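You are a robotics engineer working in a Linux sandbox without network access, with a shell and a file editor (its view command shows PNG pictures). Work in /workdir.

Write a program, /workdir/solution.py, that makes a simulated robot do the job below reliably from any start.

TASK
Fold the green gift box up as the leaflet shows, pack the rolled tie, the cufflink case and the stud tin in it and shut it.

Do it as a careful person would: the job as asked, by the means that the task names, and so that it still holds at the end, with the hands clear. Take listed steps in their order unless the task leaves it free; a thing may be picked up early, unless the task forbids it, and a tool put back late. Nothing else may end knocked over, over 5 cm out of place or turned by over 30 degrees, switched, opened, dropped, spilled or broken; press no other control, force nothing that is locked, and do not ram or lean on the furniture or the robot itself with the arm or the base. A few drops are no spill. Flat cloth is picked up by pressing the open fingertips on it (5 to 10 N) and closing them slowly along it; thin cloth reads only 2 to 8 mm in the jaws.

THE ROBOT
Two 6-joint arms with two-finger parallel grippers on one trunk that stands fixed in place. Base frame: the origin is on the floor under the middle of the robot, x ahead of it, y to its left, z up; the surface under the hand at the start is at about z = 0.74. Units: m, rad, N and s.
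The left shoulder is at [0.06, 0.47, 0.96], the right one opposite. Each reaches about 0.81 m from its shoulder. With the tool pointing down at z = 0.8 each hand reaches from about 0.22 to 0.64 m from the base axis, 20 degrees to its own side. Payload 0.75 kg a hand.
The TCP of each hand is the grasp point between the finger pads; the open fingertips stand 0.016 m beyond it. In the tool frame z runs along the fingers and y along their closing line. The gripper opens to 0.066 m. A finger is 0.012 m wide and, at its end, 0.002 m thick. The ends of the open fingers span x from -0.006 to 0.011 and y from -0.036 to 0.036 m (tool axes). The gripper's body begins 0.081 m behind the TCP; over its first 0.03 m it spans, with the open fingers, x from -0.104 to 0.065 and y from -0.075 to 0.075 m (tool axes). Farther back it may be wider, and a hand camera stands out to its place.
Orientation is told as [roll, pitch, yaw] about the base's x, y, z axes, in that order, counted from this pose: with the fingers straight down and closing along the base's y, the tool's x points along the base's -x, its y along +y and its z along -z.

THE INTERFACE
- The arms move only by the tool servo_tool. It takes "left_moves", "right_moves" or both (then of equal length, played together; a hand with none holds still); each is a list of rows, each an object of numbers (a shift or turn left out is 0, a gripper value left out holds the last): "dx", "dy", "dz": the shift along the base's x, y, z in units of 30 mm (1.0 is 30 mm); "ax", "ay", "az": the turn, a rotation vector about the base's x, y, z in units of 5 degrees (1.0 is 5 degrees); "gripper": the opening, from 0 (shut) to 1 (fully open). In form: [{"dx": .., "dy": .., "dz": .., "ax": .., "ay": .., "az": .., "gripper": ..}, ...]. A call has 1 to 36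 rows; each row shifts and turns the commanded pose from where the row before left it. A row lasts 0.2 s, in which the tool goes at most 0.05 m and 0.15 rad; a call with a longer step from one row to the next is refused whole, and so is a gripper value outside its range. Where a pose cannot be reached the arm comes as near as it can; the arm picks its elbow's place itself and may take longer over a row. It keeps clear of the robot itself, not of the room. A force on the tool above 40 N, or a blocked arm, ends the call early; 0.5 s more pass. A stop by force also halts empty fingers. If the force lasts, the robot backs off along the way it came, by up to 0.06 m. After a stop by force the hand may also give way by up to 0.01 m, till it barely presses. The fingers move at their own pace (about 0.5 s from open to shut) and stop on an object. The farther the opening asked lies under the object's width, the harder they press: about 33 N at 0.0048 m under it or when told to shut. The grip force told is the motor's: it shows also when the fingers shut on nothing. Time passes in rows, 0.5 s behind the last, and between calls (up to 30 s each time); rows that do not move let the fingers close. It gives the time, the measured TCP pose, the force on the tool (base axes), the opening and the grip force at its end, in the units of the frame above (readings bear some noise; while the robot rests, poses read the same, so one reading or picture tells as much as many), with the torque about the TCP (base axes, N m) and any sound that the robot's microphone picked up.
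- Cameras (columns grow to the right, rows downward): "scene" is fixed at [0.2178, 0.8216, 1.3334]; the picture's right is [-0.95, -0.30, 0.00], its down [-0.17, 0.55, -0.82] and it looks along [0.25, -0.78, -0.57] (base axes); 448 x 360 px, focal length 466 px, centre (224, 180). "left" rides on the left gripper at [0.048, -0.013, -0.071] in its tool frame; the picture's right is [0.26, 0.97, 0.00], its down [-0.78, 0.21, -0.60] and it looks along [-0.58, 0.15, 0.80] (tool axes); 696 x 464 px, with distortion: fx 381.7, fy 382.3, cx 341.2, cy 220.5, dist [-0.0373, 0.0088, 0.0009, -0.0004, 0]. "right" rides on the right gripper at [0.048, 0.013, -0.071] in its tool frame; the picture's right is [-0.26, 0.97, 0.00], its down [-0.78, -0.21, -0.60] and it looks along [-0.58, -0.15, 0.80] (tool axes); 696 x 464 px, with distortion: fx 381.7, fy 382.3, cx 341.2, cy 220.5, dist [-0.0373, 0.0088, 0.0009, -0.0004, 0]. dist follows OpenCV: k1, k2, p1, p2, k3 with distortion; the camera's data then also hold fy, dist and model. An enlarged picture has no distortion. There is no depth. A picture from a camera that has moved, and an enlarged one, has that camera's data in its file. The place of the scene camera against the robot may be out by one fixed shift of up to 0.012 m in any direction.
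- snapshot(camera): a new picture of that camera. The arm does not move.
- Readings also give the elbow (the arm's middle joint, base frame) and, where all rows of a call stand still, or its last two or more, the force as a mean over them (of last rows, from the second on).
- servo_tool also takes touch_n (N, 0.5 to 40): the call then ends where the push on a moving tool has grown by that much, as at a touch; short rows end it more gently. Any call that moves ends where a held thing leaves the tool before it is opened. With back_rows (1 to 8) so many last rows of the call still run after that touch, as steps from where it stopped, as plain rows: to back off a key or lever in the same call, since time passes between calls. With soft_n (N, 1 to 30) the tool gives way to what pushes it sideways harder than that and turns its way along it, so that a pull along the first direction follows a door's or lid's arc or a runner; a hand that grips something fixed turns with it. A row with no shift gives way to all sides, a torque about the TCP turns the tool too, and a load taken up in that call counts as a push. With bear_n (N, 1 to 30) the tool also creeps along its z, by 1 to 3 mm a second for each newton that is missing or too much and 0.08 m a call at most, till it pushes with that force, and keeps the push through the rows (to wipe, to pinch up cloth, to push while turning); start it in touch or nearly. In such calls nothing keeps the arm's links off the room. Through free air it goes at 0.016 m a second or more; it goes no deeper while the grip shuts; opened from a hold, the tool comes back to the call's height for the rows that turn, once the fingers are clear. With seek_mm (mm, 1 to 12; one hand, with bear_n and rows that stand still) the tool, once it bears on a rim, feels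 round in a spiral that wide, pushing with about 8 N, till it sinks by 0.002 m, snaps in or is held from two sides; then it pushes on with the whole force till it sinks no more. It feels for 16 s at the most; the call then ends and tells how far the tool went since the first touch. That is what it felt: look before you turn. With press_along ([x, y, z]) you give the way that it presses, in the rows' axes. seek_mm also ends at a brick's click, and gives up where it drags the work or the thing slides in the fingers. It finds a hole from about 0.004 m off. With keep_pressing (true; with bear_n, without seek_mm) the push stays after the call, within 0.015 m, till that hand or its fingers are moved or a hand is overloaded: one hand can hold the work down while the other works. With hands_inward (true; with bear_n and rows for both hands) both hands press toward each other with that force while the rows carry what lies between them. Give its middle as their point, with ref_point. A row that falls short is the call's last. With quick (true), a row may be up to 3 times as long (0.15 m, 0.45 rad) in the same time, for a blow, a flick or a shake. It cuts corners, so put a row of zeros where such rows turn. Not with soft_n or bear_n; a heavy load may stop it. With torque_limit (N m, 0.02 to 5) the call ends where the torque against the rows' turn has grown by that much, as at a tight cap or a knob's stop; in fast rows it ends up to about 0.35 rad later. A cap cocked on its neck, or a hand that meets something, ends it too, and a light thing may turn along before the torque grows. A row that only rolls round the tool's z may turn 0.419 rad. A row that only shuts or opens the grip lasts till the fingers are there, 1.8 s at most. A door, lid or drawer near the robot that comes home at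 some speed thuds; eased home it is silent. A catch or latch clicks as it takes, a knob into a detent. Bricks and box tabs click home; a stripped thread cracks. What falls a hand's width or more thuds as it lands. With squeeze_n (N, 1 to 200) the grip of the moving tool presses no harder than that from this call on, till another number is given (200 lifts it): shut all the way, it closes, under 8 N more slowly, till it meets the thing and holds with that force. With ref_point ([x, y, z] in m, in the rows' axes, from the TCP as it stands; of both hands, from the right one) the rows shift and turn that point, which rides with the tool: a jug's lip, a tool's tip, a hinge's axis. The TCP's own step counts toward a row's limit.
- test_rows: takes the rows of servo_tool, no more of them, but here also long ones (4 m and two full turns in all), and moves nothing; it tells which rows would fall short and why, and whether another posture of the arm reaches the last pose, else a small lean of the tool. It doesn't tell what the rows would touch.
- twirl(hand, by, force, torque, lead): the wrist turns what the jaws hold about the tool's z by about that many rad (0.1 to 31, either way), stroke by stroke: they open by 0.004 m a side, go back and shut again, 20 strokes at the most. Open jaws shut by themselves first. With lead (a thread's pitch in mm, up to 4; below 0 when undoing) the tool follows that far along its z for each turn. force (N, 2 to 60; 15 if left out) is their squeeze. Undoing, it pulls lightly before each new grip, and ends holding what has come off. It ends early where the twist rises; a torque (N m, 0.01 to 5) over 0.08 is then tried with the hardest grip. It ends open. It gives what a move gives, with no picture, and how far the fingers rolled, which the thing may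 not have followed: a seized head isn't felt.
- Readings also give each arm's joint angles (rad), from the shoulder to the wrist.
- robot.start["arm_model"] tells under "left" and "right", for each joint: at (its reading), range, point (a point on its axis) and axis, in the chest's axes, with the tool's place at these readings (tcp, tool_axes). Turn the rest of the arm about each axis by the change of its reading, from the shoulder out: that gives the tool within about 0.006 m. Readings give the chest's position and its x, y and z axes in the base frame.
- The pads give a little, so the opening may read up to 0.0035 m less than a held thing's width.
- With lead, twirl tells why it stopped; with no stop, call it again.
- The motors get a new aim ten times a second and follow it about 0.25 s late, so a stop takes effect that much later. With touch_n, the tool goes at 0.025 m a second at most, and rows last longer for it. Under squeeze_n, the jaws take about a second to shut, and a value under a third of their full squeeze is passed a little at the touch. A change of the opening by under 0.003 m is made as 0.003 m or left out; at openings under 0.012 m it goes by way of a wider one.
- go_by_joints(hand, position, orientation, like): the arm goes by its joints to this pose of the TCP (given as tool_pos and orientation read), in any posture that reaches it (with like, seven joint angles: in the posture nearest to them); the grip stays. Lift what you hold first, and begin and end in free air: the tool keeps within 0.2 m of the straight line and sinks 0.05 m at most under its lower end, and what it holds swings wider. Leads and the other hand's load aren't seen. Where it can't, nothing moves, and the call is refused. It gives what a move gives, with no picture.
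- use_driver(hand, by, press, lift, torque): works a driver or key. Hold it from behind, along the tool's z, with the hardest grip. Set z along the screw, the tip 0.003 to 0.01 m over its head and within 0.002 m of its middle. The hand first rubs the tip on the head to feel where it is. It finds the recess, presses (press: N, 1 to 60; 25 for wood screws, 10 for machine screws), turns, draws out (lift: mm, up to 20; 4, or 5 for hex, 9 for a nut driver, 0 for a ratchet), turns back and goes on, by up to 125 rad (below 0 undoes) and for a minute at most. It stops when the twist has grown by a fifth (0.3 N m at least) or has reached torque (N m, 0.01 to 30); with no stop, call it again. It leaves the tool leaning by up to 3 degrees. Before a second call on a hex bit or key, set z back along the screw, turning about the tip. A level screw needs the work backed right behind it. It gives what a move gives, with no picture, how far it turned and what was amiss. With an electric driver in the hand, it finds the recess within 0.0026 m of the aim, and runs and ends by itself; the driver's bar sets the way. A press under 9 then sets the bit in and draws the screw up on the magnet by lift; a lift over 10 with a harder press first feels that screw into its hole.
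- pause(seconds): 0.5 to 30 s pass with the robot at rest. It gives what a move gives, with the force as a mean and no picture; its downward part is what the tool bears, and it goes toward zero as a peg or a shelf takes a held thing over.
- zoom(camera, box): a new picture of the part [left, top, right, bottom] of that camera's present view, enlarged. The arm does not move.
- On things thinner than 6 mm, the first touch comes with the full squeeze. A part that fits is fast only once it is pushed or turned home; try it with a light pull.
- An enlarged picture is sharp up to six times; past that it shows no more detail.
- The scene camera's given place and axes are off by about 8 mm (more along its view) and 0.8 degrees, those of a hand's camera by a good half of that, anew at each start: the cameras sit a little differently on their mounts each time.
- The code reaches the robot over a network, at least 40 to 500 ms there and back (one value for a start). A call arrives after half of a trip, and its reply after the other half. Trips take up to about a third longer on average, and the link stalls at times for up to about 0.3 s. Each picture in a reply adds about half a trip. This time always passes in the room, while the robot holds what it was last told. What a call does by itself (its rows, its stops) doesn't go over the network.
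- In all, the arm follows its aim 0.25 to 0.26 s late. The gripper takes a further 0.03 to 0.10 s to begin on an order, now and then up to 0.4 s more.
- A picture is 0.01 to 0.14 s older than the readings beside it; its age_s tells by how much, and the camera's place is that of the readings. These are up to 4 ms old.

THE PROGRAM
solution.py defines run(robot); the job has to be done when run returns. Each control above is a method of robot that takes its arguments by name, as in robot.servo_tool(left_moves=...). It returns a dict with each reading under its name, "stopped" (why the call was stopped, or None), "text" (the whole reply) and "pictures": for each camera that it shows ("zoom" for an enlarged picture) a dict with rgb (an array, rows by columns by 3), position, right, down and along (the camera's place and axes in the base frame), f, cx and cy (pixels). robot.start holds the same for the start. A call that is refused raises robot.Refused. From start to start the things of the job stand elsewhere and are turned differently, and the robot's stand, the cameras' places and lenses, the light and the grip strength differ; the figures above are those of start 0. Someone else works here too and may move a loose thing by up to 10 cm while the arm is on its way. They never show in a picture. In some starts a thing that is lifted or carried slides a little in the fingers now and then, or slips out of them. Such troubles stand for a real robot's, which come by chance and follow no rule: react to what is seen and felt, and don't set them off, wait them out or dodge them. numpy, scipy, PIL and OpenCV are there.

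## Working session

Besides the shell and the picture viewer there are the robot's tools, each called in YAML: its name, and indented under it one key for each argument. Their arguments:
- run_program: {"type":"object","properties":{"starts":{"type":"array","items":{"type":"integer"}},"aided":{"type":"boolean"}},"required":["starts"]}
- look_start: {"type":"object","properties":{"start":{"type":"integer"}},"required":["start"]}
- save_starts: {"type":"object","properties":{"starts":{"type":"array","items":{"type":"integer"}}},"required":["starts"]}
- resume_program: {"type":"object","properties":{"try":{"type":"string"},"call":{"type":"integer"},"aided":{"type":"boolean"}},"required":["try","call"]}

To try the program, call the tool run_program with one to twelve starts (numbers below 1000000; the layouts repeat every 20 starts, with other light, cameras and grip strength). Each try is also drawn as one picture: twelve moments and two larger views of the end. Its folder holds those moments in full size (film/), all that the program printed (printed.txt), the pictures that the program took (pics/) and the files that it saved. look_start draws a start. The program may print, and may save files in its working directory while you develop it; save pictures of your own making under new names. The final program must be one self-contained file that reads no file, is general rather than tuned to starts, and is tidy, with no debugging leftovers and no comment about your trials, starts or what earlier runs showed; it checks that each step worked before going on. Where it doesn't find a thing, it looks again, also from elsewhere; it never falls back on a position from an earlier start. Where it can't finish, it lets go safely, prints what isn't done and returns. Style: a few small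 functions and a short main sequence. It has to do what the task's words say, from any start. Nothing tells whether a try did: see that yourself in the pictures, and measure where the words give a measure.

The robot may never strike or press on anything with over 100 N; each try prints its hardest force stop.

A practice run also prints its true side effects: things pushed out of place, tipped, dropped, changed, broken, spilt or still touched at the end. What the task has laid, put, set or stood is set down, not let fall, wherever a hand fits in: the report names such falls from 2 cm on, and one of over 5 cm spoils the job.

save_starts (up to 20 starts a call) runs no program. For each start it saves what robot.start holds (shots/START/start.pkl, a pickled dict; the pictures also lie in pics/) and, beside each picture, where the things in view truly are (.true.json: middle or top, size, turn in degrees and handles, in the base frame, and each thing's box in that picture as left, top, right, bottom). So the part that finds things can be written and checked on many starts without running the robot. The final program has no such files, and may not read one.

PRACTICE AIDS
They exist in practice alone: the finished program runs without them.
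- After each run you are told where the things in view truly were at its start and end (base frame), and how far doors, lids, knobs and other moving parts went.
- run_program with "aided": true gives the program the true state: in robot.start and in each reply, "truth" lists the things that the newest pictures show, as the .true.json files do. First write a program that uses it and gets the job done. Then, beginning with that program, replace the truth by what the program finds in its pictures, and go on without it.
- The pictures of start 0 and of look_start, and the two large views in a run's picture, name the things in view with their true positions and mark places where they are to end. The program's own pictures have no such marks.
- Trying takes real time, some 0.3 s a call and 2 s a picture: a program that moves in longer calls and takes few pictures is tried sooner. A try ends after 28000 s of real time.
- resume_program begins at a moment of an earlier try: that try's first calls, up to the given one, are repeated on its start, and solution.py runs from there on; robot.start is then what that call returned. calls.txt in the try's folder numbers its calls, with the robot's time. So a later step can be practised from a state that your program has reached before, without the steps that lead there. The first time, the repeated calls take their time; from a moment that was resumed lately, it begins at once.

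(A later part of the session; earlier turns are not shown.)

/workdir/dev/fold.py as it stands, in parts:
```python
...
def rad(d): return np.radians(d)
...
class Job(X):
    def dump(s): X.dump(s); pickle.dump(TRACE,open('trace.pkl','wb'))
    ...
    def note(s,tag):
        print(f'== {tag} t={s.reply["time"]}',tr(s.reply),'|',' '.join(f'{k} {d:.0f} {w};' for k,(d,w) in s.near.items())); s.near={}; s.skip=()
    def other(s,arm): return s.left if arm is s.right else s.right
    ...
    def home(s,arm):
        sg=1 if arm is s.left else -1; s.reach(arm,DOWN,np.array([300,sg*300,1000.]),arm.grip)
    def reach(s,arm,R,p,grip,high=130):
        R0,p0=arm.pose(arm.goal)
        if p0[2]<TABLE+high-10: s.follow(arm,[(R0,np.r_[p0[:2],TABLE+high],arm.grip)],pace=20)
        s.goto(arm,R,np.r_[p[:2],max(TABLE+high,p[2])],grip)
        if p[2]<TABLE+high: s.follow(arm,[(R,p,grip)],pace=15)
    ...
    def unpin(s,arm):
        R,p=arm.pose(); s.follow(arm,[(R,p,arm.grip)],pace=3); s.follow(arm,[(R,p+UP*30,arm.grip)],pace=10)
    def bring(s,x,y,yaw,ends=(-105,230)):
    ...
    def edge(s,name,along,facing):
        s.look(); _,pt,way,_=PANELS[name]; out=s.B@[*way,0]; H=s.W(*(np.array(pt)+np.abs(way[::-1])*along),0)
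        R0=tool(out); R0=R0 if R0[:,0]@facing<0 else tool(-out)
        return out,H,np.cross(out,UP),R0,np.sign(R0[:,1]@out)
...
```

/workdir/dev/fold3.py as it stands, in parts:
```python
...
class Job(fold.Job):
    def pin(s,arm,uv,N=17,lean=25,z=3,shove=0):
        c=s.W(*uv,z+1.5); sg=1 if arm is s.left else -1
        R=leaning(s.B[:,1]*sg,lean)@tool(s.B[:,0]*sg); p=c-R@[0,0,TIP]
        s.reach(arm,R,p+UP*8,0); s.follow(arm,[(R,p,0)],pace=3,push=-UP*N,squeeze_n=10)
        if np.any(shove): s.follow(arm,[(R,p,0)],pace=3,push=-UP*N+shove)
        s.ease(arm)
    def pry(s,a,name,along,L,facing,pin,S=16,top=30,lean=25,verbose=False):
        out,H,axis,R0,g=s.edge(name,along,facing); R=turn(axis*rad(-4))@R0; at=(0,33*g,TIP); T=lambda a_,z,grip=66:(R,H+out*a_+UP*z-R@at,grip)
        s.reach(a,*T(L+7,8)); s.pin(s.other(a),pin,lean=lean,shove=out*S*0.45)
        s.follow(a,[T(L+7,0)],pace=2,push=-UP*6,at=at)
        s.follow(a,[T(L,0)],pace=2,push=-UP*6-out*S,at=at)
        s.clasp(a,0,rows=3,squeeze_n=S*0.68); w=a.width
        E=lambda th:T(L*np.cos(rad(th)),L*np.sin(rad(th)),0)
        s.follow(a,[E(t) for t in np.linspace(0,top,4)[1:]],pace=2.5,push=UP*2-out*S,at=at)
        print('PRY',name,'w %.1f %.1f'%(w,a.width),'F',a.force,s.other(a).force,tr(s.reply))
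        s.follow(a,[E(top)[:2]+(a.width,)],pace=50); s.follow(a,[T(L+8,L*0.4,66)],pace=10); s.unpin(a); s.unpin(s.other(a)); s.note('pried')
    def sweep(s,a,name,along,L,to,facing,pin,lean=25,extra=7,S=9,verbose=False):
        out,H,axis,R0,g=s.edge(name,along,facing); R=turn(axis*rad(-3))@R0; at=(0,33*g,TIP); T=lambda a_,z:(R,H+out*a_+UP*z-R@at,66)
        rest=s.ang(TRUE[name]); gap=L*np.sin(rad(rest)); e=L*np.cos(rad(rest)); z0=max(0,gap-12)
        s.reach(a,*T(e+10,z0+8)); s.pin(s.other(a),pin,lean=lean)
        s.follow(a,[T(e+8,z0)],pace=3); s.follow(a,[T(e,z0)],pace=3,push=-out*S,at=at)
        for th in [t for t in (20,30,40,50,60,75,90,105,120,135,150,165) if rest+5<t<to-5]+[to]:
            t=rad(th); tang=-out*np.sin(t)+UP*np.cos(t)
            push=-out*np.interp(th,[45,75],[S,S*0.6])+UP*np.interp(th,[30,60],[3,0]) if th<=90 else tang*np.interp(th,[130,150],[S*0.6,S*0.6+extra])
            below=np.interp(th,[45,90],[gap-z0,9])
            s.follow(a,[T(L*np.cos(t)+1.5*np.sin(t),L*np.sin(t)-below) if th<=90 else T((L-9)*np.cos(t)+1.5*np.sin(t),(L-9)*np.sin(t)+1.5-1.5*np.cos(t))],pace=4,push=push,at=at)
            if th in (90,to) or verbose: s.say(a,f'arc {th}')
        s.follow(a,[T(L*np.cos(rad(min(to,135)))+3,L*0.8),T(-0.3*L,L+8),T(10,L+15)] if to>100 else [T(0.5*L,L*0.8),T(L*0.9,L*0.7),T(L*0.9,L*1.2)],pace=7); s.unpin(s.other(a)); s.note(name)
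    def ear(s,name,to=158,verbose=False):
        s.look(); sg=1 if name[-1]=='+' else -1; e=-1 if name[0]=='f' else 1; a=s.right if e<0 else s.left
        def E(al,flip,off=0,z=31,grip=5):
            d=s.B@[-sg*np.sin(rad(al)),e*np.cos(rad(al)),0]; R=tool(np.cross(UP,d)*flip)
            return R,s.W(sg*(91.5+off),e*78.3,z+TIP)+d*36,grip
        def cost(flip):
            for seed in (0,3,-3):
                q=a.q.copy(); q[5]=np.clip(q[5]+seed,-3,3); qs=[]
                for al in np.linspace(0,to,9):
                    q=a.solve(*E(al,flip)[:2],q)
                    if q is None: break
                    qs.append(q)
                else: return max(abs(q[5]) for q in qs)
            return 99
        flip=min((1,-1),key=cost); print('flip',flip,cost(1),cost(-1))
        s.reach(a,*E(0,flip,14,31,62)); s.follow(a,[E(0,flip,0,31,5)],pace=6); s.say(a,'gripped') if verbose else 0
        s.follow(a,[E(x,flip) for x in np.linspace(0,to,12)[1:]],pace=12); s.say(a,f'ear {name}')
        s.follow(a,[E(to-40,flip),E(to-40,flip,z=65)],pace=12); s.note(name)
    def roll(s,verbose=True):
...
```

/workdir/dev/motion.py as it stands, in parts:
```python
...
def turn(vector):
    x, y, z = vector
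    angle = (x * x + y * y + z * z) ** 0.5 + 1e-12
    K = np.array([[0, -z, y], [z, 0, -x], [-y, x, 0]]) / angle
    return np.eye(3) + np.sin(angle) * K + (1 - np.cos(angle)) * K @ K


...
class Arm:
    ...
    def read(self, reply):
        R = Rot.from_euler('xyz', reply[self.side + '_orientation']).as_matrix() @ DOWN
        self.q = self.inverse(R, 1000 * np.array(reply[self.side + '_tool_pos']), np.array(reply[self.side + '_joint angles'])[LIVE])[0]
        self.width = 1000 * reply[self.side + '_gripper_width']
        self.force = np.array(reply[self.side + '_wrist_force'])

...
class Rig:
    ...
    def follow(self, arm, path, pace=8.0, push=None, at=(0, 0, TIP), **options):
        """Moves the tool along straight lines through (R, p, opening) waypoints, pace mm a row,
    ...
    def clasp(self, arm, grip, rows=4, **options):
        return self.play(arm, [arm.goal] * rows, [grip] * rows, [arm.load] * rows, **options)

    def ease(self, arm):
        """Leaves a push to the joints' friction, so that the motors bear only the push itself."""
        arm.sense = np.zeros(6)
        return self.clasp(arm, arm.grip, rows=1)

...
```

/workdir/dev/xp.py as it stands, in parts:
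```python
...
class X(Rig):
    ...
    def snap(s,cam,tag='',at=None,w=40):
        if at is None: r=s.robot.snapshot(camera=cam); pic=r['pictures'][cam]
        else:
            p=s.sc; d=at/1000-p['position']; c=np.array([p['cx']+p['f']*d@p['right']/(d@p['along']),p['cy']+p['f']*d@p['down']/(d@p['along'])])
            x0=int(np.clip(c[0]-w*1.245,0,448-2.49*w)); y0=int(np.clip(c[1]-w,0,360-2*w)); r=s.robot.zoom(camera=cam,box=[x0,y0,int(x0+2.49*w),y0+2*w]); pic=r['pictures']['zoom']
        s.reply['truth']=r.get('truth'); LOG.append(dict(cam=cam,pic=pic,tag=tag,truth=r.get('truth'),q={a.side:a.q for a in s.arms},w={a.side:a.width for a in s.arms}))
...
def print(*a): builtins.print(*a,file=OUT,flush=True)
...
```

run_program:
  starts: [18]
  aided: true

```text
start 18: the program ran to its end; ended at 416 s after 163 calls; force stops 0; side effects: none; picture: runs/040_start18/film.png
truly, at the start (base frame, m): green gift box middle [0.387, 0.006, 0.741], turned -13.0 degrees; rolled tie middle [0.572, -0.323, 0.757], turned 171.0 degrees; green gift box inside top [0.387, 0.007, 0.743], turned -13.0 degrees; cufflink case middle [0.317, -0.36, 0.753], turned 135.0 degrees; stud tin middle [0.565, -0.128, 0.751], turned -126.0 degrees; green gift box left side middle [0.274, 0.033, 0.741], turned to 0.0 degrees (shut 90.0, open 0.0); green gift box left front ear middle [0.25, -0.072, 0.741], turned to -0.0 degrees (shut 90.0, open 0.0); green gift box left back ear middle [0.299, 0.135, 0.741], turned to 0.0 degrees (shut 90.0, open 0.0); green gift box inner wall middle [0.35, -0.15, 0.741], turned to 0.0 degrees (shut 90.0, open 0.0); green gift box front wall middle [0.362, -0.097, 0.741], turned to -0.0 degrees (shut 90.0, open 0.0);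 green gift box back wall middle [0.411, 0.109, 0.741], turned to -0.0 degrees (shut 90.0, open 0.0); green gift box wall top middle [0.356, -0.124, 0.741], turned to -0.0 degrees (shut 90.0, open 0.0); green gift box right side middle [0.499, -0.021, 0.741], turned to 0.0 degrees (shut 90.0, open 0.0); green gift box left lid wing middle [0.333, 0.234, 0.741], turned to 0.0 degrees (shut 90.0, open 0.0); green gift box right front ear middle [0.474, -0.125, 0.741], turned to -0.0 degrees (shut 90.0, open 0.0); green gift box lid middle [0.434, 0.207, 0.741], turned to 0.0 degrees (shut 90.0, open 0.0)
truly, at the end (base frame, m): green gift box middle [0.337, 0.048, 0.742], turned -1.0 degrees; rolled tie middle [0.572, -0.323, 0.757], turned 171.0 degrees; green gift box inside top [0.337, 0.05, 0.743], turned -1.0 degrees; cufflink case middle [0.317, -0.36, 0.753], turned 135.0 degrees; stud tin middle [0.565, -0.128, 0.751], turned -126.0 degrees; green gift box lid middle [0.34, 0.254, 0.741], turned to 0.0 degrees (shut 90.0, open 0.0); green gift box lid flap middle [0.341, 0.35, 0.742], turned to 0.1 degrees (shut 90.0, open 0.0); green gift box left lid wing middle [0.235, 0.259, 0.742], turned to 0.1 degrees (shut 90.0, open 0.0); green gift box right lid wing middle [0.446, 0.256, 0.742], turned to 0.1 degrees (shut 90.0, open 0.0); green gift box back wall middle [0.339, 0.154, 0.741], turned to 0.0 degrees (shut 90.0, open 0.0); green gift box left back ear middle [0.223, 0.155, 0.742], turned to 0.1 degrees (shut 90.0, open 0.0); green gift box inner wall middle [0.335, -0.112, 0.741], turned to 0.1 degrees (shut 90.0, open 0.0); green gift box wall top middle [0.336, -0.085, 0.742], turned to -0.1 degrees (shut 90.0, open 0.0); green gift box right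 back ear middle [0.454, 0.152, 0.742], turned to 0.1 degrees (shut 90.0, open 0.0); green gift box front wall middle [0.336, -0.058, 0.742], turned to 0.0 degrees (shut 90.0, open 0.0); green gift box left side middle [0.222, 0.049, 0.742], turned to 1.8 degrees (shut 90.0, open 0.0)
truly, parts that move: green gift box left side turns from 90 (shut) to 0 (open) degrees: 0 at the start, 0 to 1.8 on the way, 1.8 at the end; green gift box left front ear turns from 90 (shut) to 0 (open) degrees: -0 at the start, -0 to -0 on the way, 0 at the end; green gift box left back ear turns from 90 (shut) to 0 (open) degrees: 0 at the start, 0 to 0.1 on the way, 0.1 at the end; green gift box inner wall turns from 90 (shut) to 0 (open) degrees: 0 at the start, 0 to 0.1 on the way, 0.1 at the end; green gift box front wall turns from 90 (shut) to 0 (open) degrees: -0 at the start, -0 to 0.2 on the way, 0 at the end; green gift box back wall turns from 90 (shut) to 0 (open) degrees: -0 at the start, -0 to 0.1 on the way, 0 at the end; green gift box wall top turns from 90 (shut) to 0 (open) degrees: -0 at the start, -0.1 to 0.5 on the way, -0.1 at the end; green gift box right side turns from 90 (shut) to 0 (open) degrees: 0 at the start, 0 to 0.1 on the way, 0 at the end
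```

```bash
cd /workdir; grep -hv '^== \(drag\|brou\)' runs/040*/out.txt | cut -c1-250; tail -1 runs/040*/calls.txt
```

```text
PRY side+ w 0.0 0.0 F [ 12.  -14.   -4.7] [-4.4 -1.6 18.2] box [0.342, 0.058, 0.741] 1.0 tilt 0 
== pried t=72.2 box [0.343, 0.059, 0.742] 1.0 tilt 0  | hands 11 finger/rail;
arc 90 [87.  53.1 34.4] [21.5 53.6 38.9] w 65.7 g 0 F [ 11.1 -10.9  -3.9]  | box [0.341, 0.064, 0.741] 4.0 tilt 0  
arc 165 [43.4 60.9  2.6] [-20.7  61.2   7.7] w 64.3 g 0 F [ 0.7 -3.1 14.5]  | box [0.341, 0.064, 0.741] 4.0 tilt 0  
== side+ t=113.8 box [0.341, 0.064, 0.742] 4.0 tilt 0  | hands 4 cam/d405;
PRY side- w 65.0 34.3 F [-2.1 -0.1 -5.3] [ 4.5  6.1 18.5] box [0.391, 0.043, 0.741] 5.0 tilt 0 
== pried t=193.8 box [0.391, 0.042, 0.742] 5.0 tilt 0  | r-plate 9 rail; hands 18 rail/rail;
arc 90 [-83.1 -59.3  38.6] [-17.4 -60.2  42.3] w 65.8 g 0 F [ -6.5 -10.6   2.3]  | box [0.397, 0.038, 0.741] 7.0 tilt 0 LS=1.8 
arc 165 [-51.2 -66.2   3.2] [ 14.8 -66.2   5.6] w 66.0 g 1 F [ -8.3 -12.6  13.9]  | box [0.397, 0.038, 0.741] 7.0 tilt 0 LS=1.8 
== side- t=235.7 box [0.397, 0.038, 0.742] 7.0 tilt 0 LS=1.8 | r-plate 18 rail; hands 13 d405/cam;
flip 1 2.7633263305680593 99
gripped [-105.2 -112.9   31.5] [ -78.4 -113.    31.5] w 26.8 g 0 F [-3.7 -7.3  2.5]  | box [0.336, 0.046, 0.742] -1.0 tilt 0 LS=1.8 
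ear fear- [-75.8 -48.3  27.9] [-81.  -46.2  27.9] w 5.6 g 0 F [ -6.  -13.    1.6]  | box [0.336, 0.046, 0.742] -1.0 tilt 0 LS=1.8 
== fear- t=309.0 box [0.336, 0.046, 0.742] -1.0 tilt 0 LS=1.8 | r-plate -7 finger;
flip -1 99 2.1595115153836364
ear fear+ [ 79.6 -48.9  36.9] [ 84.2 -47.   36.7] w 5.0 g 0 F [-12.6 -15.4   1.1]  | box [0.336, 0.045, 0.742] -1.0 tilt 0  
== fear+ t=330.0 box [0.336, 0.045, 0.742] -1.0 tilt 0  | 
flip 1 2.5552927591182706 99
ear bear- [-81.8  46.4  29.5] [-76.2  48.6  29.4] w 6.0 g 0 F [-3.   6.8  3.2]  | box [0.337, 0.047, 0.742] -1.0 tilt 0 LS=1.8 
== bear- t=378.9 box [0.337, 0.047, 0.742] -1.0 tilt 0 LS=1.8 | l-plate -2 finger;
flip -1 99 1.964691833660923
ear bear+ [82.6 47.2 32.4] [77.7 49.2 32.7] w 5.3 g 0 F [-11.   12.2   2. ]  | box [0.337, 0.047, 0.742] -1.0 tilt 0 LS=1.8 
== bear+ t=399.8 box [0.337, 0.047, 0.742] -1.0 tilt 0 LS=1.8 | 
163 415.7 s zoom
```

```bash
cd /workdir; grep -m4 '^== \(drag\|brou\)' runs/040*/out.txt | cut -c1-120; python3 - <<'E'
s=open('dev/fold3.py').read()
a=s.index("    def pry("); b=s.index("    def sweep(")
s=s[:a]+'''    def pry(s,a,name,along,L,facing,pin,S=16,f=11,top=30,lean=25,verbose=False):
        out,H,axis,R0,g=s.edge(name,along,facing); R=turn(axis*rad(-4))@R0; at=(0,33*g,TIP); T=lambda a_,z,grip=66:(R,H+out*a_+UP*z-R@at,grip)
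        say=lambda t,a=a:s.say(a,t) if verbose else 0
        s.reach(a,*T(L+6,8)); s.follow(a,[T(L+6,0)],pace=2,push=-UP*7,at=at); s.ease(a); say('down')
        s.pin(s.other(a),pin,lean=lean,shove=out*S*0.35); say('pin',s.other(a))
        s.follow(a,[T(L,0)],pace=2,push=-UP*7-out*S,at=at); say('pushed')
        s.clasp(a,0,rows=3,squeeze_n=f); w=a.width; say('squeezed')
        E=lambda th:T(L*np.cos(rad(th)),L*np.sin(rad(th)),0)
        for ths in ([[t] for t in np.linspace(0,top,7)[1:]] if verbose else [np.linspace(0,top,4)[1:]]):
            s.follow(a,[E(t) for t in ths],pace=2.5,push=UP*2-out*S,at=at); say('lift')
        print('PRY',name,'w %.1f %.1f'%(w,a.width),'F',a.force,s.other(a).force,tr(s.reply))
        s.follow(a,[E(top)[:2]+(a.width,)],pace=50); s.follow(a,[T(L+8,L*0.4,66)],pace=10); s.unpin(a); s.unpin(s.other(a)); s.note('pried')
    def crease(s,a,name,L,facing,pose,first,second,to,**k):
        for i in range(4):
            if s.ang(TRUE[name])>10: break
            s.bring(*pose); s.home(s.other(a)); s.pry(a,name,first[0],L,facing,first[1],**k)
        s.sweep(a,name,second[0],L,to,facing,second[1])
'''+s[b:]
open('dev/fold3.py','w').write(s)
E
cat > solution.py <<'E'
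import sys,os; sys.path.insert(0,'/workdir/dev')
from fold3 import *
def run(robot):
    r=Job(robot); L,R=r.left,r.right
    r.crease(L,'side+',48,V,(330,55,0),(10,(-25,-8)),(55,(-10,-55)),165)
    r.crease(R,'side-',48,-V,(384,50,6),(-50,(45,-35)),(-55,(20,55)),165,verbose=True); r.snap('scene','',r.W(0,0,0),70)
    r.bring(350,40,0); r.home(R); r.pin(L,(0,180)); r.ear('fear-',verbose=True); r.ear('fear+'); r.unpin(L)
    r.home(L); r.pin(R,(0,-150)); r.ear('bear-'); r.ear('bear+'); r.unpin(R)
    r.home(R); r.home(L); r.snap('scene','',r.W(0,0,0),70)
    r.dump()
E
```

```text
== dragged 230 [-116.4   58.7] t=22.9 box [0.332, 0.058, 0.742] 1.0 tilt 0  | 
== brought t=22.9 box [0.332, 0.058, 0.742] 1.0 tilt 0  | 
== dragged 55 [ 44.  -15.2] t=143.5 box [0.383, 0.041, 0.742] 5.0 tilt 0  | 
== brought t=143.5 box [0.383, 0.041, 0.742] 5.0 tilt 0  | 
```

run_program:
  starts: [18]
  aided: true

```text
start 18: the program ran to its end; ended at 734 s after 304 calls; force stops 0; side effects: none; picture: runs/041_start18/film.png
truly, at the start (base frame, m): green gift box middle [0.387, 0.006, 0.741], turned -13.0 degrees; rolled tie middle [0.572, -0.323, 0.757], turned 171.0 degrees; green gift box inside top [0.387, 0.007, 0.743], turned -13.0 degrees; cufflink case middle [0.317, -0.36, 0.753], turned 135.0 degrees; stud tin middle [0.565, -0.128, 0.751], turned -126.0 degrees; green gift box left side middle [0.274, 0.033, 0.741], turned to 0.0 degrees (shut 90.0, open 0.0); green gift box left front ear middle [0.25, -0.072, 0.741], turned to -0.0 degrees (shut 90.0, open 0.0); green gift box left back ear middle [0.299, 0.135, 0.741], turned to 0.0 degrees (shut 90.0, open 0.0); green gift box inner wall middle [0.35, -0.15, 0.741], turned to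 0.0 degrees (shut 90.0, open 0.0); green gift box front wall middle [0.362, -0.097, 0.741], turned to -0.0 degrees (shut 90.0, open 0.0); green gift box back wall middle [0.411, 0.109, 0.741], turned to -0.0 degrees (shut 90.0, open 0.0); green gift box wall top middle [0.356, -0.124, 0.741], turned to -0.0 degrees (shut 90.0, open 0.0); green gift box right side middle [0.499, -0.021, 0.741], turned to 0.0 degrees (shut 90.0, open 0.0); green gift box left lid wing middle [0.333, 0.234, 0.741], turned to 0.0 degrees (shut 90.0, open 0.0); green gift box right front ear middle [0.474, -0.125, 0.741], turned to -0.0 degrees (shut 90.0, open 0.0); green gift box lid middle [0.434, 0.207, 0.741], turned to 0.0 degrees (shut 90.0, open 0.0)
truly, at the end (base frame, m): green gift box middle [0.36, 0.041, 0.742], turned -2.0 degrees; rolled tie middle [0.572, -0.323, 0.757], turned 171.0 degrees; green gift box inside top [0.36, 0.042, 0.743], turned -2.0 degrees; cufflink case middle [0.317, -0.36, 0.753], turned 135.0 degrees; stud tin middle [0.565, -0.128, 0.751], turned -126.0 degrees; green gift box left lid wing middle [0.263, 0.254, 0.742], turned to 0.2 degrees (shut 90.0, open 0.0); green gift box lid flap middle [0.372, 0.343, 0.742], turned to -0.1 degrees (shut 90.0, open 0.0); green gift box lid middle [0.369, 0.247, 0.742], turned to 0.0 degrees (shut 90.0, open 0.0); green gift box left back ear middle [0.287, 0.127, 0.774], turned to 79.5 degrees (shut 90.0, open 0.0); green gift box back wall middle [0.364, 0.146, 0.742], turned to 0.2 degrees (shut 90.0, open 0.0); green gift box right lid wing middle [0.474, 0.245, 0.742], turned to 0.2 degrees (shut 90.0, open 0.0); green gift box inner wall middle [0.354, -0.119, 0.742], turned to 0.4 degrees (shut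 90.0, open 0.0); green gift box right back ear middle [0.433, 0.122, 0.769], turned to 78.0 degrees (shut 90.0, open 0.0); green gift box wall top middle [0.355, -0.092, 0.742], turned to 0.5 degrees (shut 90.0, open 0.0); green gift box left front ear middle [0.282, -0.04, 0.776], turned to 78.2 degrees (shut 90.0, open 0.0); green gift box front wall middle [0.356, -0.065, 0.742], turned to -1.1 degrees (shut 90.0, open 0.0)
truly, parts that move: green gift box left side turns from 90 (shut) to 0 (open) degrees: 0 at the start, 0 to 150.6 on the way, 66.9 at the end; green gift box left front ear turns from 90 (shut) to 0 (open) degrees: -0 at the start, -39.2 to 152.3 on the way, 78.2 at the end; green gift box left back ear turns from 90 (shut) to 0 (open) degrees: 0 at the start, -39.1 to 153.8 on the way, 79.5 at the end; green gift box inner wall turns from 90 (shut) to 0 (open) degrees: 0 at the start, 0 to 11.6 on the way, 0.4 at the end; green gift box front wall turns from 90 (shut) to 0 (open) degrees: -0 at the start, -2.1 to 0.3 on the way, -1.1 at the end; green gift box back wall turns from 90 (shut) to 0 (open) degrees: -0 at the start, -1.6 to 0.3 on the way, 0.2 at the end; green gift box wall top turns from 90 (shut) to 0 (open) degrees: -0 at the start, -0.1 to 9.3 on the way, 0.5 at the end; green gift box right side turns from 90 (shut) to 0 (open) degrees: 0 at the start, 0 to 151.2 on the way, 81.3 at the end
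```

```bash
cd /workdir; grep -hv '^== \(drag\)' runs/041*/out.txt | cut -c1-220; tail -1 runs/041*/calls.txt
```

```text
== brought t=37.1 box [0.327, 0.053, 0.742] 1.0 tilt 0  | 
PRY side+ w 65.8 44.9 F [ 6.3 -9.1 -2. ] [-9.  -4.8 20. ] box [0.322, 0.056, 0.741] 2.0 tilt 0 RS=11.0
== pried t=88.2 box [0.323, 0.057, 0.742] 2.0 tilt 0 RS=11.0 | hands 12 finger/rail;
arc 90 [92.6 56.6 38.8] [26.7 56.  42.7] w 66.0 g 1 F [12.8 -8.2 -1.5]  | box [0.321, 0.063, 0.741] 5.0 tilt 0 RS=86.2 
arc 165 [55.4 55.3 20.3] [-10.5  54.3  23.5] w 66.0 g 0 F [ 5.9 -4.4 19.8]  | box [0.321, 0.063, 0.741] 5.0 tilt 0 RS=151.2 RFe=-42.7 RBe=-42.7 
== side+ t=129.8 box [0.322, 0.064, 0.742] 5.0 tilt 0 RS=83.1 RFe=-31.7 RBe=-31.8 | hands 6 cam/d405;
== brought t=159.8 box [0.383, 0.042, 0.742] 5.0 tilt 0 RS=82.7 RFe=-31.7 RBe=-31.7 | 
down [-145.8  -53.6    0. ] [-80.  -51.8   4.7] w 66.0 g 0 F [-3.3 -7.1 10.3]  | box [0.383, 0.042, 0.742] 5.0 tilt 0 RS=82.7 RFe=-31.7 RBe=-31.7 
pin [ 42.4 -31.1   5.6] [ 42.4 -31.1   5.6] w 0.0 g 5 F [-3.5 11.3 19.7]  | box [0.383, 0.042, 0.741] 5.0 tilt 0 RS=82.7 RFe=-31.7 RBe=-31.7 
pushed [-132.7  -51.8   -0. ] [-66.8 -50.4   5.5] w 66.1 g 0 F [-17.8  -8.2   5.5]  | box [0.388, 0.043, 0.741] 5.0 tilt 0 RS=82.6 RFe=-31.7 RBe=-31.7 
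squeezed [-110.2  -51.5    0.5] [-84.3 -50.9   2.9] w 26.1 g 8 F [-18.3  -7.8   3.5]  | box [0.409, 0.048, 0.741] 7.0 tilt 0 RS=82.4 RFe=-31.6 RBe=-31.7 
lift [-109.2  -51.6    2.1] [-89.  -51.3   3.7] w 20.3 g 10 F [-14.1  -0.4  -6.6]  | box [0.41, 0.048, 0.741] 7.0 tilt 0 LS=1.8 RS=82.4 RFe=-31.5 RBe=-31.7 
lift [-78.4 -56.2  16.3] [-75.7 -56.2  16.6] w 2.7 g 0 F [-1.2 -1.3 -5.4]  | box [0.412, 0.049, 0.741] 7.0 tilt 0 LS=0.9 RS=82.4 RFe=-31.5 RBe=-31.7 
lift [-75.8 -55.7  19.4] [-75.8 -55.7  19.4] w 0.0 g 16 F [-0.5  0.1 -6.7]  | box [0.412, 0.049, 0.741] 7.0 tilt 0 LS=0.9 RS=82.4 RFe=-31.5 RBe=-31.7 
lift [-74.1 -56.   23.4] [-74.1 -56.   23.4] w 0.0 g 16 F [-0.2  2.4 -6.6]  | box [0.412, 0.049, 0.741] 7.0 tilt 0 LS=0.9 RS=82.4 RFe=-31.5 RBe=-31.7 
lift [-72.7 -57.   26.8] [-72.7 -57.   26.8] w 0.0 g 16 F [-0.2 -0.7 -6.5]  | box [0.412, 0.048, 0.741] 7.0 tilt 0 LS=0.9 RS=82.4 RFe=-31.5 RBe=-31.7 
lift [-71.1 -56.2  30.9] [-71.1 -56.2  30.9] w 0.0 g 16 F [-1.5 -0.1 -6.1]  | box [0.412, 0.048, 0.741] 7.0 tilt 0 LS=0.9 RS=82.4 RFe=-31.5 RBe=-31.7 
PRY side- w 26.1 0.0 F [-1.5 -0.2 -6.1] [ 3.7  5.5 20.5] box [0.412, 0.048, 0.741] 7.0 tilt 0 LS=0.9 RS=82.4 RFe=-31.5 RBe=-31.7
== pried t=216.8 box [0.412, 0.048, 0.742] 7.0 tilt 0 LS=0.9 RS=82.4 RFe=-31.5 RBe=-31.7 | r-plate 11 rail; hands 19 rail/rail;
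== brought t=239.2 box [0.383, 0.048, 0.742] 7.0 tilt 0 LS=0.9 RS=82.3 RFe=-31.5 RBe=-31.7 | 
down [-146.1  -53.1   -0.1] [-80.3 -51.5   4. ] w 66.0 g 0 F [ 1.1 -2.  10.6]  | box [0.383, 0.048, 0.742] 7.0 tilt 0 LS=0.9 RS=82.3 RFe=-31.5 RBe=-31.7 
pin [ 42.2 -30.8   5.5] [ 42.2 -30.8   5.5] w 0.0 g 2 F [ 0.   7.5 22.1]  | box [0.383, 0.047, 0.741] 7.0 tilt 0 LS=0.9 RS=82.3 RFe=-31.5 RBe=-31.7 
pushed [-132.2  -52.8    0.2] [-66.4 -51.5   5.6] w 66.0 g 0 F [-19.5  -9.3   2.6]  | box [0.389, 0.048, 0.741] 7.0 tilt 0 RS=82.3 RFe=-31.5 RBe=-31.7 
squeezed [-118.5  -52.4    0.4] [-75.4 -51.5   4.3] w 43.3 g 8 F [-19.3  -8.1   2. ]  | box [0.401, 0.052, 0.741] 8.0 tilt 0 RS=82.2 RFe=-31.4 RBe=-31.7 
lift [-117.3  -52.4    3. ] [-80.2 -52.    5.9] w 37.2 g 7 F [-14.7  -1.4  -7.9]  | box [0.402, 0.052, 0.741] 8.0 tilt 0 LS=3.0 RS=82.2 RFe=-31.4 RBe=-31.7 
lift [-115.7  -52.2    5.4] [-83.1 -51.8   7.7] w 32.7 g 7 F [-13.7  -2.1  -8.4]  | box [0.404, 0.052, 0.741] 8.0 tilt 0 LS=5.6 RS=82.2 RFe=-31.4 RBe=-31.7 
lift [-114.   -51.8    8.5] [-85.8 -51.4  10.5] w 28.3 g 7 F [-15.7  -2.5  -8.9]  | box [0.405, 0.053, 0.741] 8.0 tilt 0 LS=9.0 RS=82.2 RFe=-31.4 RBe=-31.7 
lift [-74.1 -55.8  26.2] [-74.1 -55.8  26.2] w 0.0 g 16 F [ 0.9  2.4 -5.8]  | box [0.406, 0.053, 0.741] 8.0 tilt 0 RS=82.2 RFe=-31.4 RBe=-31.7 
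lift [-73.3 -56.6  28.6] [-73.3 -56.6  28.6] w 0.0 g 16 F [ 0.2 -0.7 -6.1]  | box [0.406, 0.053, 0.741] 8.0 tilt 0 RS=82.2 RFe=-31.4 RBe=-31.7 
lift [-70.8 -57.3  32.2] [-70.8 -57.3  32.2] w 0.0 g 16 F [-0.6 -0.1 -6.3]  | box [0.406, 0.053, 0.741] 8.0 tilt 0 RS=82.2 RFe=-31.4 RBe=-31.7 
PRY side- w 43.3 0.0 F [-0.6 -0.2 -6.3] [ 4.5  5.3 19.3] box [0.406, 0.053, 0.741] 8.0 tilt 0 RS=82.2 RFe=-31.4 RBe=-31.7
== pried t=295.5 box [0.406, 0.052, 0.742] 8.0 tilt 0 RS=82.2 RFe=-31.4 RBe=-31.7 | r-plate 13 rail; hands 19 rail/rail;
== brought t=317.4 box [0.384, 0.046, 0.742] 9.0 tilt 0 RS=82.1 RFe=-31.4 RBe=-31.7 | 
down [-146.2  -52.3   -0.3] [-80.4 -51.    4.1] w 66.0 g 0 F [-4.3 -7.5  9.5]  | box [0.384, 0.046, 0.742] 9.0 tilt 0 RS=82.1 RFe=-31.4 RBe=-31.7 
pin [ 42.8 -31.    5.5] [ 42.8 -31.    5.5] w 0.0 g 1 F [ 0.8  8.2 21.2]  | box [0.384, 0.045, 0.741] 9.0 tilt 0 RS=82.1 RFe=-31.4 RBe=-31.7 
pushed [-131.3  -53.     0.4] [-65.5 -51.9   6.3] w 66.0 g 0 F [-21.6 -12.3   3.4]  | box [0.391, 0.046, 0.741] 9.0 tilt 0 RS=82.1 RFe=-31.4 RBe=-31.7 
squeezed [-117.3  -52.6    0.9] [-75.5 -52.1   4.8] w 42.0 g 7 F [-17.4  -5.8   3.7]  | box [0.404, 0.05, 0.741] 10.0 tilt 0 RS=82.0 RFe=-31.3 RBe=-31.7 
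lift [-114.6  -53.1    4.5] [-80.5 -52.6   7.3] w 34.2 g 7 F [-13.3  -0.3  -5.5]  | box [0.406, 0.051, 0.741] 10.0 tilt 0 LS=4.1 RS=82.0 RFe=-31.3 RBe=-31.7 
lift [-75.4 -56.8  19.1] [-75.  -56.8  19.2] w 0.4 g 0 F [-1.1  0.3 -5.4]  | box [0.407, 0.051, 0.741] 10.0 tilt 0 LS=0.8 RS=82.0 RFe=-31.3 RBe=-31.7 
lift [-74.9 -57.1  21.3] [-74.5 -57.1  21.4] w 0.4 g 0 F [-0.2  0.3 -6.6]  | box [0.407, 0.051, 0.741] 10.0 tilt 0 LS=0.8 RS=82.0 RFe=-31.3 RBe=-31.7 
lift [-73.3 -58.   25.5] [-72.9 -58.   25.6] w 0.4 g 0 F [ 0.2 -0.6 -6.2]  | box [0.407, 0.051, 0.741] 10.0 tilt 0 LS=0.8 RS=82.0 RFe=-31.3 RBe=-31.7 
lift [-72.1 -58.2  28.8] [-71.7 -58.2  28.9] w 0.4 g 0 F [-1.5 -0.5 -7.1]  | box [0.407, 0.051, 0.741] 10.0 tilt 0 LS=0.8 RS=82.0 RFe=-31.3 RBe=-31.7 
lift [-70.4 -58.5  32.8] [-70.  -58.5  32.8] w 0.4 g 0 F [-1.9 -1.2 -6.7]  | box [0.407, 0.051, 0.741] 10.0 tilt 0 LS=0.8 RS=82.0 RFe=-31.3 RBe=-31.7 
PRY side- w 42.0 0.4 F [-1.7 -1.5 -6.7] [ 4.4  4.9 20.2] box [0.407, 0.051, 0.741] 10.0 tilt 0 LS=0.8 RS=82.0 RFe=-31.3 RBe=-31.7
== pried t=373.4 box [0.406, 0.051, 0.742] 10.0 tilt 0 LS=0.8 RS=82.0 RFe=-31.3 RBe=-31.7 | r-plate 15 rail; hands 19 rail/rail;
== brought t=427.5 box [0.387, 0.043, 0.742] 8.0 tilt 0 LS=0.8 RS=81.9 RFe=-31.3 RBe=-31.7 WT=0.6 | 
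down [-146.2  -52.5   -0.1] [-80.4 -51.1   4.2] w 66.0 g 0 F [-3.8 -7.3  8.3]  | box [0.387, 0.043, 0.742] 8.0 tilt 0 LS=0.8 RS=81.9 RFe=-31.3 RBe=-31.7 WT=0.6 
pin [ 41.8 -31.9   5.6] [ 41.8 -31.9   5.6] w 0.0 g 3 F [-3.4 10.  21. ]  | box [0.387, 0.043, 0.741] 8.0 tilt 0 LS=0.8 RS=81.9 RFe=-31.3 RBe=-31.7 WT=0.6 
pushed [-132.4  -52.8    0.1] [-66.6 -51.7   5.7] w 66.0 g 0 F [-19.5  -8.2   4. ]  | box [0.393, 0.045, 0.741] 8.0 tilt 0 RS=81.9 RFe=-31.3 RBe=-31.7 WT=0.6 
squeezed [-115.9  -52.7    0.8] [-77.2 -52.1   4.3] w 38.9 g 7 F [-17.3  -5.    2. ]  | box [0.408, 0.049, 0.741] 9.0 tilt 0 LS=1.7 RS=81.9 RFe=-31.2 RBe=-31.7 
lift [-113.8  -52.6    2.6] [-82.9 -52.2   5. ] w 31.0 g 6 F [-12.    1.8  -7.6]  | box [0.41, 0.05, 0.741] 9.0 tilt 0 LS=3.7 RS=81.9 RFe=-31.2 RBe=-31.7 
lift [-112.2  -52.8    4.1] [-85.2 -52.5   6.2] w 27.1 g 7 F [-12.4   0.6  -7.8]  | box [0.411, 0.05, 0.741] 9.0 tilt 0 LS=5.5 RS=81.9 RFe=-31.2 RBe=-31.7 
lift [-110.9  -52.7    8.1] [-88.1 -52.5   9.7] w 22.9 g 7 F [-15.7  -2.   -8. ]  | box [0.412, 0.05, 0.741] 9.0 tilt 0 LS=10.4 RS=81.9 RFe=-31.2 RBe=-31.7 
lift [-109.   -52.6   12.3] [-89.9 -52.3  13.6] w 19.1 g 7 F [-16.5  -3.   -9.1]  | box [0.413, 0.051, 0.741] 10.0 tilt 0 LS=15.4 RS=81.9 RFe=-31.2 RBe=-31.7 
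lift [-101.   -51.    22.2] [-91.4 -50.9  22.9] w 9.6 g 8 F [-15.2  -2.5  -3.8]  | box [0.417, 0.052, 0.741] 9.0 tilt 0 LS=28.7 RS=81.8 RFe=-31.2 RBe=-31.7 
lift [-88.5 -49.4  36.1] [-84.6 -49.4  36.5] w 4.0 g 9 F [-9.4  0.5  1.5]  | box [0.418, 0.052, 0.741] 9.0 tilt 0 LS=51.8 RS=81.8 RFe=-31.2 RBe=-31.7 
PRY side- w 38.9 4.0 F [-9.4 -0.8  1.5] [ 4.5  4.9 20. ] box [0.418, 0.052, 0.741] 9.0 tilt 0 LS=51.8 RS=81.8 RFe=-31.2 RBe=-31.7
== pried t=484.4 box [0.418, 0.052, 0.742] 9.0 tilt 0 LS=24.5 RS=81.8 RFe=-31.2 RBe=-31.7 | r-plate 17 rail; hands 18 rail/rail; l-card 19 finger/side+;
arc 90 [-89.3 -58.   37.8] [-23.4 -58.2  41.5] w 66.0 g 0 F [-15.6 -13.3   0.7]  | box [0.424, 0.049, 0.741] 10.0 tilt 0 LS=85.2 RS=81.8 RBe=-31.7 
arc 165 [-54.2 -56.8  19.2] [ 11.7 -56.3  22.3] w 66.0 g 0 F [-18.9 -19.3  25.3]  | box [0.425, 0.049, 0.741] 10.0 tilt 0 LS=150.6 RS=81.8 LFe=-39.2 RFe=-31.2 LBe=-39.1 RBe=-31.7 
== side- t=524.2 box [0.425, 0.049, 0.742] 10.0 tilt 0 LS=82.2 RS=81.8 LFe=-31.0 LBe=-31.1 RBe=-31.7 | hands 11 d405/cam; r-card 19 finger/side-;
== brought t=593.0 box [0.347, 0.04, 0.742] -1.0 tilt 0 LS=81.2 RS=81.6 LFe=-30.8 LBe=-31.0 RBe=-31.6 | 
flip 1 2.7228597470415474 99
gripped [-102.5 -114.7   30.2] [ -78.1 -114.5   30.2] w 24.4 g 0 F [-5.4 -9.4  2.1]  | box [0.352, 0.036, 0.742] -1.0 tilt 0 LS=81.2 LFe=-7.8 LBe=-31.0 
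ear fear- [-75.8 -48.   28.8] [-80.8 -45.9  28.8] w 5.4 g 2 F [ -6.  -14.3   2.8]  | box [0.352, 0.036, 0.742] -1.0 tilt 0 LS=80.4 LFe=152.3 LBe=-31.0 RBe=-31.6 
== fear- t=625.5 box [0.352, 0.036, 0.742] -1.0 tilt 0 LS=80.2 LFe=81.7 LBe=-31.0 | r-plate 8 finger; r-card 20 finger/fear-;
flip -1 99 2.1276252050540627
ear fear+ [ 76.2 -48.8  36.4] [ 82.3 -46.4  36.1] w 6.5 g 0 F [-12.5 -14.6   1.8]  | box [0.352, 0.036, 0.742] -1.0 tilt 0 RS=80.4 RFe=149.5 LBe=-30.9 RBe=-31.6 
== fear+ t=646.1 box [0.352, 0.036, 0.742] -1.0 tilt 0 RS=80.3 LFe=78.7 RFe=80.9 LBe=-30.9 | 
flip 1 2.5255334765203847 99
ear bear- [-81.1  45.1  29.1] [-76.4  47.   29. ] w 5.0 g 1 F [-6.6 10.4  1.8]  | box [0.355, 0.038, 0.742] -1.0 tilt 0 LS=83.4 RS=80.4 LFe=78.7 RFe=77.3 LBe=153.8 
== bear- t=695.1 box [0.355, 0.037, 0.759] -1.0 tilt 7 LS=76.9 RS=80.4 LFe=78.6 RFe=77.2 LBe=105.3 FW=-2.0 WT=3.9 IW=4.9 BW=-1.6 Lid=-0.6 | l-plate 15 finger;
flip -1 99 1.9530921682654958
ear bear+ [81.2 43.6 32.4] [76.  45.7 32.7] w 5.6 g 2 F [-1.8  0.6  2.6]  | box [0.36, 0.04, 0.742] -2.0 tilt 0 LS=66.9 RS=82.4 LFe=78.2 RFe=76.9 LBe=79.5 RBe=148.0 FW=-1.6 WT=0.6 IW=0.7 
== bear+ t=717.0 box [0.36, 0.04, 0.742] -2.0 tilt 0 LS=66.9 RS=81.3 LFe=78.2 RFe=76.9 LBe=79.5 RBe=78.6 FW=-1.3 IW=0.6 | r-card 16 finger/inner;
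304 733.4 s zoom
```

```bash
cd /workdir
python3 - <<'E'
s=open('dev/fold3.py').read()
s=s.replace("S=16,f=11,top=30","S=15,f=9.5,top=30").replace("shove=out*S*0.35","shove=out*S*0.55").replace("push=-UP*7-out*S,at=at","push=-UP*13-out*S,at=at").replace("pace=2,push=-UP*7,at=at); s.ease(a)","pace=2,push=-UP*10,at=at); s.ease(a)")
s=s.replace("[E(to-40,flip),E(to-40,flip,z=65)]","[E(110,flip),E(80,flip,grip=24),E(80,flip,z=65,grip=24)]")
open('dev/fold3.py','w').write(s)
E
cat > solution.py <<'E'
import sys,os; sys.path.insert(0,'/workdir/dev')
from fold3 import *
def run(robot):
    r=Job(robot); L,R=r.left,r.right
    r.crease(L,'side+',48,V,(330,55,0),(10,(-30,-10)),(58,(-10,-60)),165)
    r.crease(R,'side-',48,-V,(384,50,6),(-50,(45,-35)),(-58,(20,58)),165,verbose=True)
    r.bring(350,40,0); r.home(R); r.pin(L,(0,180)); r.ear('fear-'); r.ear('fear+'); r.unpin(L)
    r.home(L); r.pin(R,(0,-160)); r.ear('bear-'); r.ear('bear+'); r.unpin(R)
    r.home(R); r.home(L); r.snap('scene','',r.W(0,0,0),70)
    r.dump()
E
```

```text
(no output)
```

run_program:
  starts: [18]
  aided: true

```text
start 18: the program crashed; ended at 675 s after 282 calls; force stops 2, the hardest at 40 N; side effects: gift box right front ear is still touched; picture: runs/042_start18/film.png
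truly, at the start (base frame, m): green gift box middle [0.387, 0.006, 0.741], turned -13.0 degrees; rolled tie middle [0.572, -0.323, 0.757], turned 171.0 degrees; green gift box inside top [0.387, 0.007, 0.743], turned -13.0 degrees; cufflink case middle [0.317, -0.36, 0.753], turned 135.0 degrees; stud tin middle [0.565, -0.128, 0.751], turned -126.0 degrees; green gift box left side middle [0.274, 0.033, 0.741], turned to 0.0 degrees (shut 90.0, open 0.0); green gift box left front ear middle [0.25, -0.072, 0.741], turned to -0.0 degrees (shut 90.0, open 0.0); green gift box left back ear middle [0.299, 0.135, 0.741], turned to 0.0 degrees (shut 90.0, open 0.0); green gift box inner wall middle [0.35, -0.15, 0.741], turned to 0.0 degrees (shut 90.0, open 0.0); green gift box front wall middle [0.362, -0.097, 0.741], turned to -0.0 degrees (shut 90.0, open 0.0); green gift box back wall middle [0.411, 0.109, 0.741], turned to -0.0 degrees (shut 90.0, open 0.0); green gift box wall top middle [0.356, -0.124, 0.741], turned to -0.0 degrees (shut 90.0, open 0.0); green gift box right side middle [0.499, -0.021, 0.741], turned to 0.0 degrees (shut 90.0, open 0.0); green gift box left lid wing middle [0.333, 0.234, 0.741], turned to 0.0 degrees (shut 90.0, open 0.0); green gift box right front ear middle [0.474, -0.125, 0.741], turned to -0.0 degrees (shut 90.0, open 0.0); green gift box lid middle [0.434, 0.207, 0.741], turned to 0.0 degrees (shut 90.0, open 0.0)
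truly, at the end (base frame, m): green gift box middle [0.349, 0.036, 0.745], turned 0.0 degrees; rolled tie middle [0.572, -0.323, 0.757], turned 171.0 degrees; green gift box inside top [0.349, 0.038, 0.746], turned 0.0 degrees; cufflink case middle [0.317, -0.36, 0.753], turned 135.0 degrees; stud tin middle [0.565, -0.128, 0.751], turned -126.0 degrees; green gift box right front ear middle [0.427, -0.019, 0.774], turned to 141.3 degrees (shut 90.0, open 0.0); green gift box right side middle [0.445, 0.037, 0.77], turned to 79.3 degrees (shut 90.0, open 0.0); green gift box front wall middle [0.349, -0.069, 0.746], turned to 0.1 degrees (shut 90.0, open 0.0); green gift box wall top middle [0.349, -0.097, 0.746], turned to 0.4 degrees (shut 90.0, open 0.0); green gift box inner wall middle [0.349, -0.124, 0.746], turned to -0.0 degrees (shut 90.0, open 0.0); green gift box left front ear middle [0.282, -0.047, 0.772], turned to 79.6 degrees (shut 90.0, open 0.0); green gift box right back ear middle [0.454, 0.14, 0.767], turned to -21.8 degrees (shut 90.0, open 0.0); green gift box back wall middle [0.349, 0.142, 0.744], turned to -0.1 degrees (shut 90.0, open 0.0); green gift box left side middle [0.254, 0.037, 0.767], turned to 81.4 degrees (shut 90.0, open 0.0); green gift box left back ear middle [0.238, 0.137, 0.763], turned to -35.9 degrees (shut 90.0, open 0.0); green gift box right lid wing middle [0.454, 0.246, 0.746], turned to 0.1 degrees (shut 90.0, open 0.0)
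truly, parts that move: green gift box left side turns from 90 (shut) to 0 (open) degrees: 0 at the start, 0 to 159.7 on the way, 81.4 at the end; green gift box left front ear turns from 90 (shut) to 0 (open) degrees: -0 at the start, -71.3 to 153.8 on the way, 79.6 at the end; green gift box left back ear turns from 90 (shut) to 0 (open) degrees: 0 at the start, -71.2 to 0 on the way, -35.9 at the end; green gift box inner wall turns from 90 (shut) to 0 (open) degrees: 0 at the start, 0 to 0 on the way, -0 at the end; green gift box front wall turns from 90 (shut) to 0 (open) degrees: -0 at the start, -0 to 0.3 on the way, 0.1 at the end; green gift box back wall turns from 90 (shut) to 0 (open) degrees: -0 at the start, -0.5 to 0.2 on the way, -0.1 at the end; green gift box wall top turns from 90 (shut) to 0 (open) degrees: -0 at the start, -0 to 0.4 on the way, 0.4 at the end; green gift box right side turns from 90 (shut) to 0 (open) degrees: 0 at the start, 0 to 149.5 on the way, 79.3 at the end
Traceback (most recent call last):
  File "solution.py", line 8, in run
    r.home(L); r.pin(R,(0,-160)); r.ear('bear-'); r.ear('bear+'); r.unpin(R)
               ~~~~~^^^^^^^^^^^^
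  File "/workdir/dev/fold3.py", line 8, in pin
    s.reach(arm,R,p+UP*8,0); s.follow(arm,[(R,p,0)],pace=3,push=-UP*N,squeeze_n=10)
    ~~~~~~~^^^^^^^^^^^^^^^^
  File "/workdir/dev/fold.py", line 27, in reach
    if p0[2]<TABLE+high-10: s.follow(arm,[(R0,np.r_[p0[:2],TABLE+high],arm.grip)],pace=20)
                            ~~~~~~~~^^^^^^^^^^^^^^^^^^^^^^^^^^^^^^^^^^^^^^^^^^^^^^^^^^^^^^
  File "/workdir/dev/motion.py", line 120, in follow
    raise Trouble('a pose is out of reach')
motion.Trouble: a pose is out of reach
```

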